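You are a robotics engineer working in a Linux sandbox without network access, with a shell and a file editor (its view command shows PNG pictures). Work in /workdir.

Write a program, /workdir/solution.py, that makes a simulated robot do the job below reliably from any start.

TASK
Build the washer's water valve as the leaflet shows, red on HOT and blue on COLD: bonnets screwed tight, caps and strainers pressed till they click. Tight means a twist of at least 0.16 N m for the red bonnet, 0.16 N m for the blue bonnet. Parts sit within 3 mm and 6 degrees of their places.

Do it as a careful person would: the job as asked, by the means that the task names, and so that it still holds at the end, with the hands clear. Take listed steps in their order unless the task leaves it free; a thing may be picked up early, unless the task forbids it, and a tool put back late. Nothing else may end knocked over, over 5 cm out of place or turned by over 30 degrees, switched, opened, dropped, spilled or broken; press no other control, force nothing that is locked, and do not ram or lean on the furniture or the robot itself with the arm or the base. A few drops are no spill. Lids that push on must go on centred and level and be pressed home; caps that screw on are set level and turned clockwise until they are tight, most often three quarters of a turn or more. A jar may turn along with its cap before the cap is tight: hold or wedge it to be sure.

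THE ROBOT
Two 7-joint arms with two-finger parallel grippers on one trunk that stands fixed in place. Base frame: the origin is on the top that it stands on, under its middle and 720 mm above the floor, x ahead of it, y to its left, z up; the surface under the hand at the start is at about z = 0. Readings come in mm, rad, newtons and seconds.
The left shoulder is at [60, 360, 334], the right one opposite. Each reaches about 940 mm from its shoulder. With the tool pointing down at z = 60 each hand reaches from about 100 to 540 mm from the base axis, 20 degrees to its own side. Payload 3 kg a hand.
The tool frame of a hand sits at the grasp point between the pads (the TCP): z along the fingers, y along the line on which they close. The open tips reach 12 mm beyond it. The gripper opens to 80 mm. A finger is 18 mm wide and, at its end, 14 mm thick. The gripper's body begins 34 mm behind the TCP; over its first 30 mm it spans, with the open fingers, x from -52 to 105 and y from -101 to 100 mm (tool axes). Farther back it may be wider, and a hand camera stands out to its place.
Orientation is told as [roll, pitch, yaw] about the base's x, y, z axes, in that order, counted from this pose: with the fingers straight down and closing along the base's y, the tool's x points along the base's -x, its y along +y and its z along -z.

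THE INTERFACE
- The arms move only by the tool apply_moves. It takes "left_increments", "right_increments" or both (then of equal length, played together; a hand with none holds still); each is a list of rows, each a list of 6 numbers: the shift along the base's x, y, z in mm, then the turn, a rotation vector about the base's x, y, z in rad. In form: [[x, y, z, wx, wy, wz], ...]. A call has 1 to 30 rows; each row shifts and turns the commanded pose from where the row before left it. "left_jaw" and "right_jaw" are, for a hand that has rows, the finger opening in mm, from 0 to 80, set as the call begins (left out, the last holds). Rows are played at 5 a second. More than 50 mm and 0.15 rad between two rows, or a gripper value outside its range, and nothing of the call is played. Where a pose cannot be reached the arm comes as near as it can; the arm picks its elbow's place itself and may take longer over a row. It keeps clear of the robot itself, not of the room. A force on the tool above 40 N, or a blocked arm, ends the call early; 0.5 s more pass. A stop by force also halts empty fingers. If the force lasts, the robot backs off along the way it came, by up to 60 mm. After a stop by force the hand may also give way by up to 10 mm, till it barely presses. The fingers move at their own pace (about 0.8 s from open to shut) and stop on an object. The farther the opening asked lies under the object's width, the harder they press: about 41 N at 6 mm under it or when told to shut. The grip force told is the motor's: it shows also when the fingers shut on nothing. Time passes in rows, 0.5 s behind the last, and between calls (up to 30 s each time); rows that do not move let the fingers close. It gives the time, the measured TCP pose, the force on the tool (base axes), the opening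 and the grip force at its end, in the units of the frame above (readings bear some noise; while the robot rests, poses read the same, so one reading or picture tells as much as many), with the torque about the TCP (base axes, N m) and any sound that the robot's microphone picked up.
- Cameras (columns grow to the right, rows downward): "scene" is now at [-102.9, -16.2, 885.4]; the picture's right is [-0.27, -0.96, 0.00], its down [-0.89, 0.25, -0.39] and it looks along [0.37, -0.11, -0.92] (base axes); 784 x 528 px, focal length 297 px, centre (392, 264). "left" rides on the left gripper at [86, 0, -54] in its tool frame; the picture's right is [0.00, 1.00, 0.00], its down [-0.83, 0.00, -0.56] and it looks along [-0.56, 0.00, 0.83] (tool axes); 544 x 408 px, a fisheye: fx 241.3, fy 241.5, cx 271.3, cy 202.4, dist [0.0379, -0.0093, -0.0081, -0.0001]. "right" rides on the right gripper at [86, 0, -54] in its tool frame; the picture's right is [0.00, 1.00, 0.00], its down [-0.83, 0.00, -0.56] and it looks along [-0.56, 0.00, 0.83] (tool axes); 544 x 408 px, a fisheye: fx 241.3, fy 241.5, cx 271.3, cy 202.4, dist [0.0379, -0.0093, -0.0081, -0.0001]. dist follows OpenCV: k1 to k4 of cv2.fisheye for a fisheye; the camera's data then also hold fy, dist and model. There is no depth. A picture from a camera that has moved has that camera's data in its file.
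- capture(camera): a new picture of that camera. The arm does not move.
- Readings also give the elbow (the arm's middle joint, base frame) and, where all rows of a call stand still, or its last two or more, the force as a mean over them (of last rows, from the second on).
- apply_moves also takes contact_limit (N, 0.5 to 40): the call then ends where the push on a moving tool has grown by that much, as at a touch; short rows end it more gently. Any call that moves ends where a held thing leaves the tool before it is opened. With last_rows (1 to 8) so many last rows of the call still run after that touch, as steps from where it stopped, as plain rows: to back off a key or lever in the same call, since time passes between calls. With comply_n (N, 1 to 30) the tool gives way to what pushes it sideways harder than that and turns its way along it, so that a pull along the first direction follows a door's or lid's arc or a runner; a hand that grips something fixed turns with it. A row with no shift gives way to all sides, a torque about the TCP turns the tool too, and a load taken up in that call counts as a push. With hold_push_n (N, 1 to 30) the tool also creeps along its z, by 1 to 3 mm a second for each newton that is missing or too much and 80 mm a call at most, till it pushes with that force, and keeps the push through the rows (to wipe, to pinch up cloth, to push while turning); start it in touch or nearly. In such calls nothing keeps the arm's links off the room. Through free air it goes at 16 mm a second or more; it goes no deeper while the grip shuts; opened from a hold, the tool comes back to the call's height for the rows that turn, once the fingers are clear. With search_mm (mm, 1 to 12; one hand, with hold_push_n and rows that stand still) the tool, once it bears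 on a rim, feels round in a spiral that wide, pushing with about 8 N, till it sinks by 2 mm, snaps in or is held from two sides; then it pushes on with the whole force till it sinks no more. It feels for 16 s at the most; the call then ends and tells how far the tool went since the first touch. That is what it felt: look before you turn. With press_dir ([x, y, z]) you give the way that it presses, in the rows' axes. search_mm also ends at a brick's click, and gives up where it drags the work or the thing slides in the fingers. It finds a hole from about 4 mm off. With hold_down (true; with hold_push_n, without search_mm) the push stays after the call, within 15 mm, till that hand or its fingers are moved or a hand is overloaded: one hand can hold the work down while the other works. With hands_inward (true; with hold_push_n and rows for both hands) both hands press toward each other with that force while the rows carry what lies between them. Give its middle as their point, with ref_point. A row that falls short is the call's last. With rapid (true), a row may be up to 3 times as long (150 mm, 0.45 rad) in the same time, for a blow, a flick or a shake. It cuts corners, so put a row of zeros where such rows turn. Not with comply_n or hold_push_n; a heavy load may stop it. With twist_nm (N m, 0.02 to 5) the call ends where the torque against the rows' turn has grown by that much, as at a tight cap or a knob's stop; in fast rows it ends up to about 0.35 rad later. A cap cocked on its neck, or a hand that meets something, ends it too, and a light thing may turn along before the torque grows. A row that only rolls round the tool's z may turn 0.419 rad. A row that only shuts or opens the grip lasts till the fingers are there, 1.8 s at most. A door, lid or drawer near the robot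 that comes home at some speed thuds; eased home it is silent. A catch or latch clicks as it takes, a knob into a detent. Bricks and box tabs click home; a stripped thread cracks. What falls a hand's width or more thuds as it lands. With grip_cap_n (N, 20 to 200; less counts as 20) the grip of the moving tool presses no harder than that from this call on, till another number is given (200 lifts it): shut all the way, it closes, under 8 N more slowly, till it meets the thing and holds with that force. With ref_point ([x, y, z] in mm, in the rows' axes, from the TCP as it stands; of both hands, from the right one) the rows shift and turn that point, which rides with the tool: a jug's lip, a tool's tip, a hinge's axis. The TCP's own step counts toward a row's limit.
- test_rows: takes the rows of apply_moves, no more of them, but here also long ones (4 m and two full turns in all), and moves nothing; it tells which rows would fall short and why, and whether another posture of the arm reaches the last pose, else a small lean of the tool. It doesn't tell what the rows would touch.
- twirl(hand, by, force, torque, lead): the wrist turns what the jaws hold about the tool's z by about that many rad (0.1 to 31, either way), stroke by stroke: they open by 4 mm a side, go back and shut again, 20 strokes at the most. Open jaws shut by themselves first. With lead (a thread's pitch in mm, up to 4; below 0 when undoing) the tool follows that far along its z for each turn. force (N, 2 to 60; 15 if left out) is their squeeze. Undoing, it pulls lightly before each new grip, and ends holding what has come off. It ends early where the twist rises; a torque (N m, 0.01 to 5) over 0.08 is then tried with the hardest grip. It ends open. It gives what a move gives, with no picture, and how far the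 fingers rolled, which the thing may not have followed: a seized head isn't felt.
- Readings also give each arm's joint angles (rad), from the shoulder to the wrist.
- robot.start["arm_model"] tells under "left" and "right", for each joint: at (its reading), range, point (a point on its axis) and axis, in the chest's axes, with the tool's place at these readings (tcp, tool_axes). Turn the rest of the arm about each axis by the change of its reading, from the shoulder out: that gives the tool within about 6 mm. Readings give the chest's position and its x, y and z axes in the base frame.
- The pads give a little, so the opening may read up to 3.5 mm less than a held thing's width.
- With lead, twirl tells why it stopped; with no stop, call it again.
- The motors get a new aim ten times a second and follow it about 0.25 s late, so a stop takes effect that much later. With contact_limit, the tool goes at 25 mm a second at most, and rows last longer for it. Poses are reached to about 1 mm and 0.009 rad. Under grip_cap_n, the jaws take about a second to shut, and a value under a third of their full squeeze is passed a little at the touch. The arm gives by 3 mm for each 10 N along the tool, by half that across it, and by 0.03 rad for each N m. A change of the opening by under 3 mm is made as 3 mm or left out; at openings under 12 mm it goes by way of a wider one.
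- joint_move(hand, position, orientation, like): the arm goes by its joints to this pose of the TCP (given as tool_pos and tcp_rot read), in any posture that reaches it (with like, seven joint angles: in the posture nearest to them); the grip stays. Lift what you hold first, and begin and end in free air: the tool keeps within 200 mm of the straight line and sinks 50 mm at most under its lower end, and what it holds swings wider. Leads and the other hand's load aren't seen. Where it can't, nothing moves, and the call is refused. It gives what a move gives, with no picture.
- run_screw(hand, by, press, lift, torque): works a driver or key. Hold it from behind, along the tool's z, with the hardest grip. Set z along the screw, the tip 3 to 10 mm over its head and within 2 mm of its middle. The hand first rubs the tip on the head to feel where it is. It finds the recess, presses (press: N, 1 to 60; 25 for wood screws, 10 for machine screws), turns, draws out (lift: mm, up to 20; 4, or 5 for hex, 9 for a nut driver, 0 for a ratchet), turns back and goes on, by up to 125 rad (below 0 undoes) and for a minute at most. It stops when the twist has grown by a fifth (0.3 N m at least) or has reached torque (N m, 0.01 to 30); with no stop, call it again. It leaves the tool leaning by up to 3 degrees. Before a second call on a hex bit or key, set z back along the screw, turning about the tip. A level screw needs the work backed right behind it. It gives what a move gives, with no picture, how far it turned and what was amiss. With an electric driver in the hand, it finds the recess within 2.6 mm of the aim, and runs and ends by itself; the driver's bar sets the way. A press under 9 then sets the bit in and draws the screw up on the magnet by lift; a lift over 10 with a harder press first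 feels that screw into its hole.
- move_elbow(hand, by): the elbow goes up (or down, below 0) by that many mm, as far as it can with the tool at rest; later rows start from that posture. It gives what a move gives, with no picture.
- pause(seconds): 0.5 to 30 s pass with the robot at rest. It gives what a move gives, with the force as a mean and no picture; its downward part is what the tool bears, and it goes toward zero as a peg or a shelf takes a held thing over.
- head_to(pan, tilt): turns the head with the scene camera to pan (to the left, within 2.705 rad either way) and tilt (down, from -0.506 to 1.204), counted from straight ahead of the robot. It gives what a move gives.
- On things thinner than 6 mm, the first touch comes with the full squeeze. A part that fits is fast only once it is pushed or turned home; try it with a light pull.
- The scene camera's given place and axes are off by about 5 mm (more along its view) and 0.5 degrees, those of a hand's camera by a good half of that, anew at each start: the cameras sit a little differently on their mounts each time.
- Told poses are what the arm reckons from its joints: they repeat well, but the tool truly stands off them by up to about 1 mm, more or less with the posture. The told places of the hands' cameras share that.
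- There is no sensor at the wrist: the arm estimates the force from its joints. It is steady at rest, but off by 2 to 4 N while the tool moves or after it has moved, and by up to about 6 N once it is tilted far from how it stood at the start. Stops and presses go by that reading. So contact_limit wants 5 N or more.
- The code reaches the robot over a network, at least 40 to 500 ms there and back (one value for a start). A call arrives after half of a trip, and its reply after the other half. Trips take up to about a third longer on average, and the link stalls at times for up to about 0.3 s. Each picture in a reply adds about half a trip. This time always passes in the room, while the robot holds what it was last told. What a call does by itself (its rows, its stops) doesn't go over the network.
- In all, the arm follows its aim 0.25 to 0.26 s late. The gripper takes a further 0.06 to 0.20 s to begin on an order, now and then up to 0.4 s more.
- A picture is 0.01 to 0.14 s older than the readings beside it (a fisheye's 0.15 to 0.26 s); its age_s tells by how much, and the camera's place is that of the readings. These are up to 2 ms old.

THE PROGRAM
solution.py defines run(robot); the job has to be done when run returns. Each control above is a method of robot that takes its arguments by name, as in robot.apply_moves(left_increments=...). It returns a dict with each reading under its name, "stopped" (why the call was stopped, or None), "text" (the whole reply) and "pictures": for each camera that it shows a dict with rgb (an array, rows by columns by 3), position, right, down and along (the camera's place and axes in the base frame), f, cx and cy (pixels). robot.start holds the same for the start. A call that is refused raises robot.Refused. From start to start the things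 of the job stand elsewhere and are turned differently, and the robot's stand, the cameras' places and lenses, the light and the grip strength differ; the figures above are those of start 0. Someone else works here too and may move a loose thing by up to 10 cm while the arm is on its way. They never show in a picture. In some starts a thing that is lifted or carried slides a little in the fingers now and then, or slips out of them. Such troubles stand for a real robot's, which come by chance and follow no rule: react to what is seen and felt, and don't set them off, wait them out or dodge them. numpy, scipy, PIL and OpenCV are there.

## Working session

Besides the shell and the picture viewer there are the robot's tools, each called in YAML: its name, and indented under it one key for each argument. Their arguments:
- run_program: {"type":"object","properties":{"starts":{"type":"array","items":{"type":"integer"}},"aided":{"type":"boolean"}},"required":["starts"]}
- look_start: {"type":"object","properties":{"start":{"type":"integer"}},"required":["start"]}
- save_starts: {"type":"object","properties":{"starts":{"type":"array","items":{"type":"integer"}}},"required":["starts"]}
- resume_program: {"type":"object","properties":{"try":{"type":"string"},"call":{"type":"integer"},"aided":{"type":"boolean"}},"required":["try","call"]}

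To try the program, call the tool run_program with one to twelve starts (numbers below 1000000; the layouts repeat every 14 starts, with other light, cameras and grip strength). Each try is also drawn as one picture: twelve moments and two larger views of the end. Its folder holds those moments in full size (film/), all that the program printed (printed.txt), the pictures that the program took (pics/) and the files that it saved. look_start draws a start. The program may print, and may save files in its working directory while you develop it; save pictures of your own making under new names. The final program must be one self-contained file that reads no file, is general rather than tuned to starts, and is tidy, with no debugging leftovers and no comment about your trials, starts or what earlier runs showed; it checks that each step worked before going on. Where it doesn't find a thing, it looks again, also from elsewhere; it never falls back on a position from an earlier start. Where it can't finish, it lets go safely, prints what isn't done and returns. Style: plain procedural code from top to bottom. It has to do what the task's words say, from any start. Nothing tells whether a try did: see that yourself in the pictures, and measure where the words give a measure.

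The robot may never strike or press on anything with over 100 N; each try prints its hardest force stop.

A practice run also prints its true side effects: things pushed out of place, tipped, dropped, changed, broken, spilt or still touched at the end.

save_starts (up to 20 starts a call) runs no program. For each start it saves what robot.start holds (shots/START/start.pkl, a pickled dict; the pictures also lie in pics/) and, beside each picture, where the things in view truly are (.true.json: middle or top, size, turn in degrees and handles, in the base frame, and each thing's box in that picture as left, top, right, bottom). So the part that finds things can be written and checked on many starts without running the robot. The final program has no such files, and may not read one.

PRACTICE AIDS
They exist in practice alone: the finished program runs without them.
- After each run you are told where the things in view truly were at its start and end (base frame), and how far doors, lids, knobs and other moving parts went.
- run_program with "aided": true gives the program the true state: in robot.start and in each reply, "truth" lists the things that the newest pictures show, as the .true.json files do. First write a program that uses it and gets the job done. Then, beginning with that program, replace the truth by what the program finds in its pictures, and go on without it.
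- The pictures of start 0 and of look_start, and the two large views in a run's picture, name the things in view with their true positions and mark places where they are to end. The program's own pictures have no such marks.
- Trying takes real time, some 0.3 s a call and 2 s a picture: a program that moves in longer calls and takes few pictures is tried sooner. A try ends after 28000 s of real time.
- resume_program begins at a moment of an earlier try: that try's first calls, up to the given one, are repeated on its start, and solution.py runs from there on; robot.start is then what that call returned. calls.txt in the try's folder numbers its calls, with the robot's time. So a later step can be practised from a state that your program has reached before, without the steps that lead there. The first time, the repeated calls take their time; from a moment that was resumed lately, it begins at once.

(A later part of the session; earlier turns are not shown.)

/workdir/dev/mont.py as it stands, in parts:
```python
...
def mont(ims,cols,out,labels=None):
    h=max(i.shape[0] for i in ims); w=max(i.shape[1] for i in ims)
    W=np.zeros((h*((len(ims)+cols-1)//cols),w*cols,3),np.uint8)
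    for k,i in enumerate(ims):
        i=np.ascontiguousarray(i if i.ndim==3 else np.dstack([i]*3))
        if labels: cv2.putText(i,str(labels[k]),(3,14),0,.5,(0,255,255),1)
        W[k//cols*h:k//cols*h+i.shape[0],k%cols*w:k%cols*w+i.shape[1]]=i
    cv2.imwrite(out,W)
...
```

run_program:
  starts: [0,3,9]
  aided: true

```text
start 0: the program ran to its end; ended at 197 s after 137 calls; force stops 0; side effects: none; picture: runs/009_start0/film.png
truly, at the start (base frame, mm): black diaphragm middle [291.0, 64.0, 9.0], turned 116.0 degrees; steel plunger middle [439.0, -285.0, 32.0], turned -71.0 degrees; solenoid coil middle [64.0, 111.0, 17.0], turned 143.0 degrees; black diaphragm middle [557.0, -402.0, 9.0], turned 101.0 degrees; steel plunger middle [457.0, -338.0, 32.0], turned -71.0 degrees; solenoid coil middle [500.0, -190.0, 17.0], turned 43.0 degrees; red bonnet middle [433.0, -474.0, 16.0], turned 176.0 degrees; red coil cap middle [-51.0, -156.0, 13.0], turned -168.0 degrees; inlet strainer middle [409.0, -188.0, 14.0], turned 11.0 degrees; blue bonnet middle [404.0, -53.0, 16.0], turned 71.0 degrees; blue coil cap middle [282.0, -372.0, 13.0], turned -149.0 degrees; inlet strainer middle [542.0, -455.0, 14.0], turned -135.0 degrees; leaflet middle [568.0, 10.0, 133.0], turned -49.0 degrees; plunger holder middle [448.0, -312.0, 11.0], turned -71.0 degrees
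truly, at the end (base frame, mm): black diaphragm middle [268.0, -171.0, 52.0], turned 120.0 degrees; steel plunger middle [439.0, -285.0, 32.0], turned -71.0 degrees; solenoid coil middle [64.0, 111.0, 17.0], turned 143.0 degrees; black diaphragm middle [323.0, -227.0, 52.0], turned 120.0 degrees; steel plunger middle [457.0, -338.0, 32.0], turned -71.0 degrees; red bonnet middle [433.0, -474.0, 16.0], turned 176.0 degrees; red coil cap middle [-51.0, -156.0, 13.0], turned -168.0 degrees; inlet strainer middle [409.0, -188.0, 14.0], turned 11.0 degrees; blue bonnet middle [404.0, -53.0, 16.0], turned 71.0 degrees; blue coil cap middle [282.0, -372.0, 13.0], turned -149.0 degrees; inlet strainer middle [542.0, -455.0, 14.0], turned -135.0 degrees; plunger holder middle [448.0, -312.0, 11.0], turned -71.0 degrees; leaflet middle [568.0, 10.0, 133.0], turned -49.0 degrees
6.6 41.3 None {}
   above2 159.7 z 75.3 [-0.07  0.08 -0.4 ] F [-0.4, -1.2, -0.5] T [0.13, 0.07, 0.09] w 6.6 41.2 None {}
   above2 160.5 z 75.4 [-0.07  0.08 -0.3 ] F [-0.4, -1.2, -0.5] T [0.12, 0.06, 0.09] w 6.6 41.4 None {}
   in 161.9 z 70.3 [ 0.13 -0.12  5.6 ] F [-1.0, -0.4, -0.2] T [-0.06, -0.07, 0.0] w 6.6 41.2 stopped in row 4 (left hand): the force on the tool changed by as much as was asked; the commanded pose now lies on the row's line, as far along as the tool got {}
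   search 171.4 z 63.9 [ 3.63 -1.62 -0.8 ] F [-1.0, -0.4, 1.1] T [0.17, 0.03, 0.04] w 6.6 41.5 stopped in row 5 (left hand): it sank and bears again, or is held from two sides; the commanded pose is now the measured one {'the left tool went since the first touch': [3.5, -1.6, -6.5]}
[55.0, -344.0, 660.0]
left joints allow a turn about the tool's z of: [4.887, -1.92]
the left tool went since the first touch: [3.5, -1.6, -6.5]
chest position: [-0.2, 0.2, 334.0]
chest axes: [[1.0, 0.0, 0.0], [0.0, 1.0, 0.0], [0.0, 0.0, 1.0]]
head pan, tilt: [-0.278, 1.173]
stopped in row 5 (left hand): it sank and bears again, or is held from two sides; the commanded pose is now the measured one
   open 172.8 z 63.8 [ 3.63 -1.62 -0.9 ] F [-0.8, -0.9, 0.1] T [0.17, 0.03, 0.04] w 29.6 0.1 None {}
  DONE diaphragm want [ 323.2  -227.49   53.  ] [([268.0, -171.0, 52.0], 0, 120.0), ([323.0, -227.0, 52.0], 0, 120.0)]
(0, 0, 20) [0.4 0.9 0.4] [0.3  0.75 0.  ]
(0, 0, -10) [0.5 0.3 0.3] [0.36 0.85 0.  ]
(0, 0, -5) [0.4 0.3 0.4] [0.3  0.75 0.  ]
(0, 0, 0) [0.4 0.3 0.5] [0.3  0.75 0.  ]
(0.5, 0, 0) [-0.1  0.3  0.5] [0.3  0.75 0.  ]
(0.5, 0, 0) [-0.6  0.3  0.5] [0.3  0.75 0.  ]
(-0.5, 0, 0) [-0.1  0.3  0.5] [0.3  0.75 0.  ]
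(-0.5, 0, 0) [0.4 0.3 0.5] [0.3  0.75 0.  ]
(0, 0.5, 0) [ 0.4 -0.2  0.5] [0.3  0.75 0.  ]
(0, 0.5, 0) [ 0.  -0.3  0.2] [0.36 0.85 0.  ]
(0, -0.5, 0) [0.  0.2 0.2] [0.3  0.75 0.  ]
(0, -0.5, 0) [-0.3  0.   0.1] [0.3  0.75 0.  ]
(0, 0, 5) [-0.3  0.2 -0.5] [0.36 0.85 0.  ]
(0, 0, -5) [-0.5  0.1  0.2] [0.3  0.75 0.  ]
(0, 0, 5) [-0.2  0.3  0.3] [0.36 0.85 0.  ]
(0, 0, -5) [-0.2  0.   0. ] [0.3  0.75 0.  ]
(0, 0, -1) [-0.2  0.4 -0.1] [0.3  0.75 0.  ]
(0, 0, -1) [-0.2  0.2  0. ] [0.36 0.85 0.  ]
(0, 0, -1) [-0.3  0.  -0.1] [0.36 0.85 0.  ]
(5, 0, 0) [ 0.2  0.4 -0.1] [0.3  0.75 0.  ]
(-5, 0, 0) [ 0.3  0.4 -0.2] [0.36 0.85 0.  ]
(5, 0, 0) [-0.1  0.  -0.2] [0.3  0.75 0.  ]
(-5, 0, 0) [ 0.1  0.5 -0.4] [0.36 0.85 0.  ]
(0, 0, 0) [ 0.2  0.6 -0.5] [0.3  0.75 0.  ]
(0, 0, 0) [ 0.2  0.6 -0.5] [0.3  0.75 0.  ]

start 3: the program ran to its end; ended at 135 s after 91 calls; force stops 0; side effects: none; picture: runs/009_start3/film.png
truly, at the start (base frame, mm): black diaphragm middle [295.0, 10.0, 9.0], turned 167.0 degrees; steel plunger middle [462.0, -249.0, 32.0], turned -12.0 degrees; solenoid coil middle [183.0, 0.0, 17.0], turned 175.0 degrees; black diaphragm middle [350.0, -365.0, 9.0], turned -18.0 degrees; steel plunger middle [517.0, -260.0, 32.0], turned -12.0 degrees; solenoid coil middle [635.0, -428.0, 17.0], turned 180.0 degrees; red bonnet middle [531.0, -519.0, 16.0], turned -38.0 degrees; red coil cap middle [155.0, -138.0, 13.0], turned -91.0 degrees; inlet strainer middle [141.0, -265.0, 14.0], turned 69.0 degrees; blue bonnet middle [45.0, -162.0, 16.0], turned -149.0 degrees; blue coil cap middle [269.0, -552.0, 13.0], turned 74.0 degrees; inlet strainer middle [422.0, -311.0, 14.0], turned -113.0 degrees; leaflet middle [603.0, -57.0, 133.0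], turned -32.0 degrees; plunger holder middle [490.0, -254.0, 11.0], turned -12.0 degrees
truly, at the end (base frame, mm): black diaphragm middle [324.0, -227.0, 52.0], turned 166.0 degrees; steel plunger middle [462.0, -249.0, 32.0], turned -12.0 degrees; solenoid coil middle [183.0, 0.0, 17.0], turned 175.0 degrees; black diaphragm middle [268.0, -171.0, 52.0], turned -15.0 degrees; steel plunger middle [517.0, -260.0, 32.0], turned -12.0 degrees; solenoid coil middle [635.0, -428.0, 17.0], turned 180.0 degrees; red bonnet middle [531.0, -519.0, 16.0], turned -38.0 degrees; red coil cap middle [155.0, -138.0, 13.0], turned -91.0 degrees; inlet strainer middle [141.0, -265.0, 14.0], turned 69.0 degrees; blue bonnet middle [45.0, -162.0, 16.0], turned -149.0 degrees; blue coil cap middle [269.0, -552.0, 13.0], turned 74.0 degrees; inlet strainer middle [422.0, -311.0, 14.0], turned -113.0 degrees; plunger holder middle [490.0, -254.0, 11.0], turned -12.0 degrees; leaflet middle [603.0, -57.0, 133.0], turned -32.0 degrees
[0.13, -0.19, -0.05] w 6.8 26.2 None {}
   above2 94.7 z 74.6 [ 0.41 -0.22 -0.44] F [1.0, 0.9, 0.5] T [-0.09, 0.17, 0.04] w 6.8 26.0 None {}
   in 96.5 z 69.7 [ 0.41 -0.62  5.66] F [0.2, 0.6, 0.3] T [-0.2, 0.14, 0.26] w 6.8 26.1 stopped in row 5 (left hand): the force on the tool changed by as much as was asked; the commanded pose now lies on the row's line, as far along as the tool got {}
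   search 103.2 z 63.5 [-2.99 -2.02 -0.54] F [-0.7, -0.6, 0.4] T [0.14, -0.04, 0.24] w 6.8 26.5 stopped in row 5 (left hand): it sank and bears again, or is held from two sides; the commanded pose is now the measured one {'the left tool went since the first touch': [-3.3, -0.7, -5.5]}
6.0, -344.9, 660.1]
left joints allow a turn about the tool's z of: [2.967, -3.665]
the left tool went since the first touch: [-3.3, -0.7, -5.5]
chest position: [0.1, -0.1, 333.9]
chest axes: [[1.0, 0.0, 0.0], [0.0, 1.0, 0.0], [0.0, 0.0, 1.0]]
head pan, tilt: [-0.531, 1.096]
stopped in row 5 (left hand): it sank and bears again, or is held from two sides; the commanded pose is now the measured one
   open 105.0 z 63.4 [-2.79 -2.02 -0.64] F [0.0, -0.3, -0.8] T [0.12, -0.1, 0.25] w 29.9 0.0 None {}
  DONE diaphragm want [ 323.58 -228.37   53.  ] [([324.0, -227.0, 52.0], 0, 166.0), ([268.0, -171.0, 52.0], 0, -15.0)]
(0, 0, 20) [-0.4  0.4  0.6] [ 0.49 -0.09  0.  ]
(0, 0, -10) [ 0.  -0.3  0.1] [ 0.49 -0.09  0.  ]
(0, 0, -5) [-0.1 -0.2  0.4] [ 0.49 -0.09  0.  ]
(0, 0, 0) [-0.1 -0.3  0.5] [ 0.49 -0.09  0.  ]
(0.5, 0, 0) [ 0.2 -0.7  0.5] [ 0.49 -0.09  0.  ]
(0.5, 0, 0) [-0.4 -0.7  0.5] [ 0.49 -0.09  0.  ]
(-0.5, 0, 0) [ 0.1 -0.7  0.5] [ 0.49 -0.09  0.  ]
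(-0.5, 0, 0) [-0.3 -0.2  0.7] [ 0.49 -0.09  0.  ]
(0, 0.5, 0) [-0.2 -0.6  0.7] [ 0.49 -0.09  0.  ]
(0, 0.5, 0) [ 0.5 -0.4  0.4] [ 0.49 -0.09  0.  ]
(0, -0.5, 0) [0.4 0.  0.4] [ 0.49 -0.09  0.  ]
(0, -0.5, 0) [-0.2 -0.1  0.4] [ 0.49 -0.09  0.  ]
(0, 0, 5) [-0.2 -0.2  0. ] [ 0.49 -0.09  0.  ]
(0, 0, -5) [-0.1 -0.3  0.6] [ 0.4  -0.17  0.  ]
(0, 0, 5) [-0.1 -0.5  0.5] [ 0.49 -0.09  0.  ]
(0, 0, -5) [-0.4 -0.2  0.3] [ 0.49 -0.09  0.  ]
(0, 0, -1) [-0.5  0.   0.2] [ 0.49 -0.09  0.  ]
(0, 0, -1) [-0.7 -0.1  0.2] [ 0.49 -0.09  0.  ]
(0, 0, -1) [-0.4 -0.1  0.1] [ 0.49 -0.09  0.  ]
(5, 0, 0) [0.1 0.1 0.3] [ 0.4  -0.17  0.  ]
(-5, 0, 0) [-0.6 -0.3  0. ] [ 0.49 -0.09  0.  ]
(5, 0, 0) [-0.2 -0.1  0. ] [ 0.4  -0.17  0.  ]
(-5, 0, 0) [-0.3  0.1  0. ] [ 0.49 -0.09  0.  ]
(0, 0, 0) [-0.2  0.2  0. ] [ 0.49 -0.09  0.  ]
(0, 0, 0) [-0.2  0.2  0. ] [ 0.49 -0.09  0.  ]

start 9: the program ran to its end; ended at 222 s after 152 calls; force stops 0; side effects: none; picture: runs/009_start9/film.png
truly, at the start (base frame, mm): black diaphragm middle [605.0, 310.0, 9.0], turned -116.0 degrees; steel plunger middle [246.0, 9.0, 32.0], turned -149.0 degrees; solenoid coil middle [207.0, 286.0, 17.0], turned -61.0 degrees; black diaphragm middle [28.0, -114.0, 9.0], turned 79.0 degrees; steel plunger middle [199.0, -20.0, 32.0], turned -149.0 degrees; solenoid coil middle [426.0, 286.0, 17.0], turned 118.0 degrees; red bonnet middle [351.0, 80.0, 16.0], turned 171.0 degrees; red coil cap middle [379.0, 353.0, 13.0], turned -146.0 degrees; inlet strainer middle [353.0, 440.0, 14.0], turned -152.0 degrees; blue bonnet middle [501.0, 252.0, 16.0], turned 89.0 degrees; blue coil cap middle [415.0, 159.0, 13.0], turned 154.0 degrees; inlet strainer middle [338.0, -99.0, 14.0], turned 175.0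 degrees; leaflet middle [572.0, 41.0, 133.0], turned -143.0 degrees
truly, at the end (base frame, mm): black diaphragm middle [323.0, 227.0, 52.0], turned -105.0 degrees; steel plunger middle [246.0, 9.0, 32.0], turned -149.0 degrees; solenoid coil middle [207.0, 286.0, 17.0], turned -61.0 degrees; black diaphragm middle [267.0, 171.0, 52.0], turned 19.0 degrees; steel plunger middle [199.0, -20.0, 32.0], turned -149.0 degrees; solenoid coil middle [426.0, 286.0, 17.0], turned 118.0 degrees; red bonnet middle [351.0, 80.0, 16.0], turned 171.0 degrees; red coil cap middle [379.0, 353.0, 13.0], turned -146.0 degrees; inlet strainer middle [353.0, 440.0, 14.0], turned -152.0 degrees; blue bonnet middle [501.0, 252.0, 16.0], turned 89.0 degrees; blue coil cap middle [415.0, 159.0, 13.0], turned 154.0 degrees; inlet strainer middle [338.0, -99.0, 14.0], turned 175.0 degrees; plunger holder middle [222.0, -6.0, 11.0], turned -149.0 degrees; leaflet middle [572.0, 41.0, 133.0], turned -143.0 degrees
07, -0.03, -0.01] w 6.4 29.8 None {}
   above2 183.2 z 75.7 [0.3  0.05 0.32] F [0.2, 1.3, 1.8] T [-0.14, 0.03, -0.04] w 6.4 30.1 None {}
   in 184.7 z 70.2 [ 0.5  -0.05  5.82] F [1.0, 0.0, 1.2] T [0.1, 0.12, 0.11] w 6.4 29.8 stopped in row 4 (right hand): the force on the tool changed by as much as was asked; the commanded pose now lies on the row's line, as far along as the tool got {}
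   search 195.2 z 64.3 [ 1.7   3.55 -0.08] F [-0.2, -0.5, 1.8] T [0.02, -0.07, -0.11] w 6.1 30.2 stopped in row 5 (right hand): it sank and bears again, or is held from two sides; the commanded pose is now the measured one {'the right tool went since the first touch': [0.8, 3.1, -5.4]}
5.9, -171.0, 563.1]
right joints allow a turn about the tool's z of: [2.443, -4.538]
the right tool went since the first touch: [0.8, 3.1, -5.4]
chest position: [-0.0, 0.1, 333.9]
chest axes: [[1.0, 0.0, 0.0], [0.0, 1.0, 0.0], [0.0, 0.0, 1.0]]
head pan, tilt: [0.276, 1.136]
stopped in row 5 (right hand): it sank and bears again, or is held from two sides; the commanded pose is now the measured one
   open 196.6 z 64.3 [ 1.7   3.65 -0.08] F [0.1, -0.3, 1.1] T [0.03, -0.07, -0.11] w 30.2 0.1 None {}
  DONE diaphragm want [266.71 171.18  53.  ] [([323.0, 227.0, 52.0], 0, -105.0), ([267.0, 171.0, 52.0], 0, 19.0)]
(0, 0, 20) [ 0.2 -0.8  0.5] [-0.03 -0.18 -0.  ]
(0, 0, -10) [-0.4 -0.4  0.7] [ 0.15 -0.21 -0.  ]
(0, 0, -5) [-0.5 -0.3  0.3] [ 0.04 -0.28 -0.  ]
(0, 0, 0) [-0.5 -0.4  0.5] [ 0.05 -0.16 -0.  ]
(0.5, 0, 0) [ 0.2 -0.1  0.2] [ 0.1  -0.18 -0.  ]
(0.5, 0, 0) [-0.4 -0.1  0.2] [ 0.1  -0.18 -0.  ]
(-0.5, 0, 0) [ 0.1 -0.1  0.2] [ 0.1  -0.18 -0.  ]
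(-0.5, 0, 0) [-0.4  0.   0.3] [ 0.05 -0.16 -0.  ]
(0, 0.5, 0) [ 0.2 -0.8  0.2] [ 0.1  -0.18 -0.  ]
(0, 0.5, 0) [-0.2 -0.5 -0.2] [ 0.1  -0.18 -0.  ]
(0, -0.5, 0) [-0.1  0.  -0.1] [ 0.1  -0.18 -0.  ]
(0, -0.5, 0) [ 0.1 -0.4  0.1] [ 0.05 -0.16 -0.  ]
(0, 0, 5) [ 0.2 -0.5 -0.1] [ 0.05 -0.16 -0.  ]
(0, 0, -5) [ 0.2 -0.2  0.1] [ 0.04 -0.28 -0.  ]
(0, 0, 5) [ 0.4 -0.4  0.4] [ 0.05 -0.16 -0.  ]
(0, 0, -5) [-0.5 -0.6  0.1] [ 0.04 -0.28 -0.  ]
(0, 0, -1) [ 0.1 -0.4  0.2] [ 0.1  -0.18 -0.  ]
(0, 0, -1) [-0.2 -0.5  0.2] [ 0.1  -0.18 -0.  ]
(0, 0, -1) [-0.1 -0.4  0.2] [ 0.1  -0.18 -0.  ]
(5, 0, 0) [ 0.  -1.2  0. ] [ 0.04 -0.28 -0.  ]
(-5, 0, 0) [-0.1 -0.7  0. ] [ 0.05 -0.16 -0.  ]
(5, 0, 0) [-0.3 -0.3  0.2] [ 0.04 -0.28 -0.  ]
(-5, 0, 0) [ 0.4 -0.4  0.1] [ 0.05 -0.16 -0.  ]
(0, 0, 0) [ 0.1 -0.2  0. ] [ 0.1  -0.18 -0.  ]
(0, 0, 0) [ 0.1 -0.3  0. ] [ 0.1  -0.18 -0.  ]
```

```bash
cd /workdir; for s in 0 3 9; do grep -A6 REFUSED runs/009_start$s/printed.txt | cut -c1-260 | head -24; done; grep -h -E "valve|held|  in |search|DONE|fit " runs/009_start{0,3,9}/printed.txt | cut -c1-150 
```

```text
    REFUSED right [-0.45  0.28  0.44  2.44  1.14  0.06 -0.46] -> [-0.54  0.26  0.64  2.48  2.48 -0.34 -1.85] [ 579.1 -414.9  124.5] [ 417.36 -391.33  102.54] 10.667475570068003 spare [23.83 19.86 12.27  4.53  0.96]
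    test every row is in reach
    part ok 0.25 [ 0.01 -0.   -0.01 -0.    0.01  0.01 -0.01]
    part ok 0.5 [ 0.09 -0.02 -0.09  0.01 -0.04  0.03  0.05]
    part ok 0.75 [-0.03  0.    0.03  0.01 -0.04 -0.    0.04]
    part ok 1 [-0.07  0.01  0.08  0.01 -0.08 -0.01  0.09]
    jm right [-0.61  0.27  0.72  2.49  2.4  -0.35 -1.76] -> [-0.54  0.28  0.65  2.51  2.73 -0.44 -2.15] got [-0.04  0.01  0.05  0.01 -0.04 -0.01  0.05] [ 358.52 -362.32   97.37] [-0.32  0.12 -0.17]
    REFUSED left [0.12 0.24 0.36 2.39 1.11 0.09 0.47] -> [ 0.46  0.24  0.61  2.5   2.36 -0.33 -0.21] [574.5 154.6 162.4] [299.06  87.03 105.31] 12.378027271908428 spare [19.58 13.81 23.43 15.51  4.26]
    test every row is in reach
    part ok 0.25 [ 0.    0.   -0.   -0.    0.02 -0.   -0.02]
    part ok 0.5 [ 0.    0.   -0.   -0.    0.02  0.   -0.02]
    part ok 0.75 [-0.01  0.    0.01  0.   -0.01  0.    0.01]
    part ok 1 [-0.06  0.01  0.06  0.01 -0.05 -0.01  0.05]
    jm left [ 0.41  0.25  0.67  2.51  2.31 -0.34 -0.17] -> [ 0.56  0.28  0.73  2.53  2.68 -0.44 -0.41] got [-0.03  0.01  0.04  0.   -0.03 -0.    0.03] [177.47  91.06  96.89] [-0.17  0.14 -0.19]
  fit diaphragm -truth [-1.22  0.42  0.  ] 0.8
  valve [ 0.05 -0.37 -0.03] [-0.06  0.06  0.01] 0.82
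  held diaphragm [-0.9  -0.36 -0.44] [ 0.01 -1.1  -0.  ] 0.34 [([267.0, -171.0, 85.0], 2, 120.0)] [ 266.07 -171.06   85.14]
   in 59.7 z 63.1 [ 0.32 -0.2  -0.97] F [1.2, -1.1, 0.8] T [0.1, 0.22, -0.07] w 6.6 40.9 stopped in row 6 (left hand): the force on the tool changed b
  DONE diaphragm want [ 266.69 -170.86   53.  ] [([268.0, -171.0, 52.0], 0, 120.0)]
  fit diaphragm -truth [ 0.49 -0.44  0.03] 0.79
  held diaphragm [-2.81  0.49  0.32] [-0.18 -3.44 -0.01] 0.41 [([268.0, -171.0, 52.0], 0, 120.0), ([358.0, -362.0, 86.0], 1, 120.0)] [ 360.58 -363.4  
  fit diaphragm -truth [ 0.03 -0.01 -0.01] 0.81
  valve [ 0.35 -0.08 -0.01] [-0.04  0.04  0.02] 0.83
  held diaphragm [-3.74  0.52  1.07] [-0.09 -2.92  0.  ] 0.65 [([268.0, -171.0, 52.0], 0, 120.0), ([323.0, -227.0, 85.0], 2, 120.0)] [ 326.3  -228.76 
   in 161.9 z 70.3 [ 0.13 -0.12  5.6 ] F [-1.0, -0.4, -0.2] T [-0.06, -0.07, 0.0] w 6.6 41.2 stopped in row 4 (left hand): the force on the tool chang
   search 171.4 z 63.9 [ 3.63 -1.62 -0.8 ] F [-1.0, -0.4, 1.1] T [0.17, 0.03, 0.04] w 6.6 41.5 stopped in row 5 (left hand): it sank and bears again, 
stopped in row 5 (left hand): it sank and bears again, or is held from two sides; the commanded pose is now the measured one
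  DONE diaphragm want [ 323.2  -227.49   53.  ] [([268.0, -171.0, 52.0], 0, 120.0), ([323.0, -227.0, 52.0], 0, 120.0)]
  fit diaphragm -truth [-0.13 -1.28 -0.03] 0.77
  valve [ 0.5  -0.26  0.09] [-0.18 -0.08 -0.01] 0.81
  held diaphragm [-1.32  0.75 -0.06] [-0.25 -2.   -0.  ] 0.28 [([268.0, -172.0, 85.0], 2, -15.0)] [ 266.97 -173.29   84.93]
   in 66.7 z 63.5 [-0.46 -0.48 -1.29] F [0.9, 0.2, 4.3] T [0.08, 0.16, 0.14] w 6.8 25.6 None {}
  DONE diaphragm want [ 266.87 -171.95   53.  ] [([268.0, -171.0, 52.0], 0, -15.0)]
  fit diaphragm -truth [-0.25 -0.72 -0.  ] 0.8
  valve [-0.15 -0.29 -0.14] [ 0.06 -0.01  0.04] 0.79
  held diaphragm [-2.6   0.62  0.62] [-0.21 -1.63 -0.  ] 0.48 [([325.0, -228.0, 85.0], 1, 166.0), ([268.0, -171.0, 52.0], 0, -15.0)] [ 322.41 -230.67 
   in 96.5 z 69.7 [ 0.41 -0.62  5.66] F [0.2, 0.6, 0.3] T [-0.2, 0.14, 0.26] w 6.8 26.1 stopped in row 5 (left hand): the force on the tool changed by
   search 103.2 z 63.5 [-2.99 -2.02 -0.54] F [-0.7, -0.6, 0.4] T [0.14, -0.04, 0.24] w 6.8 26.5 stopped in row 5 (left hand): it sank and bears again,
stopped in row 5 (left hand): it sank and bears again, or is held from two sides; the commanded pose is now the measured one
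  DONE diaphragm want [ 323.58 -228.37   53.  ] [([324.0, -227.0, 52.0], 0, 166.0), ([268.0, -171.0, 52.0], 0, -15.0)]
  fit diaphragm -truth [-0.01 -1.    0.01] 0.81
  held diaphragm [-3.35  0.04  0.85] [ 0.03 -2.03  0.  ] 0.58 [([178.0, 92.0, 85.0], 1, -105.0)] [178.98  94.02  83.87]
  fit diaphragm -truth [-0.28  0.47  0.01] 0.77
  valve [0.06 0.24 0.33] [0.12 0.12 0.01] 0.84
  held diaphragm [-0.95  0.3  -0.53] [-0.11 -1.07 -0.  ] 0.41 [([322.0, 228.0, 85.0], 1, -105.0)] [322.9  228.4   85.43]
   in 125.3 z 63.1 [ 0.47  0.03 -1.73] F [0.7, 0.2, 0.4] T [0.05, 0.03, -0.13] w 6.4 30.1 stopped in row 6 (right hand): the force on the tool changed
  DONE diaphragm want [323.16 227.87  53.  ] [([323.0, 227.0, 52.0], 0, -105.0)]
  fit diaphragm -truth [-1.38  0.99  0.03] 0.84
  held diaphragm [-1.71  0.85  1.35] [-0.19 -1.7   0.05] 0.37 [([323.0, 227.0, 52.0], 0, -105.0), ([177.0, 91.0, 86.0], 2, 15.0)] [176.9   93.71  84.3
  fit diaphragm -truth [-0.6   0.2   0.03] 0.77
  valve [ 0.18  0.39 -0.2 ] [0.09 0.1  0.05] 0.79
  held diaphragm [-3.18  0.57  0.66] [-0.19 -2.54 -0.01] 0.52 [([323.0, 227.0, 52.0], 0, -105.0), ([267.0, 171.0, 85.0], 1, 15.0)] [267.92 174.11  84.
   in 184.7 z 70.2 [ 0.5  -0.05  5.82] F [1.0, 0.0, 1.2] T [0.1, 0.12, 0.11] w 6.4 29.8 stopped in row 4 (right hand): the force on the tool changed b
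   search 195.2 z 64.3 [ 1.7   3.55 -0.08] F [-0.2, -0.5, 1.8] T [0.02, -0.07, -0.11] w 6.1 30.2 stopped in row 5 (right hand): it sank and bears agai
stopped in row 5 (right hand): it sank and bears again, or is held from two sides; the commanded pose is now the measured one
  DONE diaphragm want [266.71 171.18  53.  ] [([323.0, 227.0, 52.0], 0, -105.0), ([267.0, 171.0, 52.0], 0, 19.0)]
```

```bash
cd /workdir; ls runs/009_start0/pics | grep png | tr '\n' ' '; python3 - <<'E'
import cv2,glob,sys
sys.path.insert(0,'dev'); from mont import mont
f=sorted(x for x in glob.glob('runs/009_start0/pics/*.png') if 'scene' not in x and '000_' not in x)
ims=[cv2.imread(x) for x in f]
sel=[4,5,6,10,11,13,14,15]
mont([ims[k] for k in sel[:6]]+[cv2.resize(ims[k][230:366,181:362],None,fx=3,fy=3,interpolation=cv2.INTER_CUBIC) for k in (5,11,14)],3,'a.png',[f[k][-14:] for k in sel[:6]+[5,11,14]])
E
```

```text
000_left.png 000_right.png 000_scene.png 010_scene.png 017_left.png 021_left.png 025_left.png 029_left.png 034_left.png 043_left.png 052_left.png 063_right.png 068_right.png 073_right.png 078_right.png 096_right.png 104_right.png 113_left.png 123_left.png 130_left.png 137_left.png 
```

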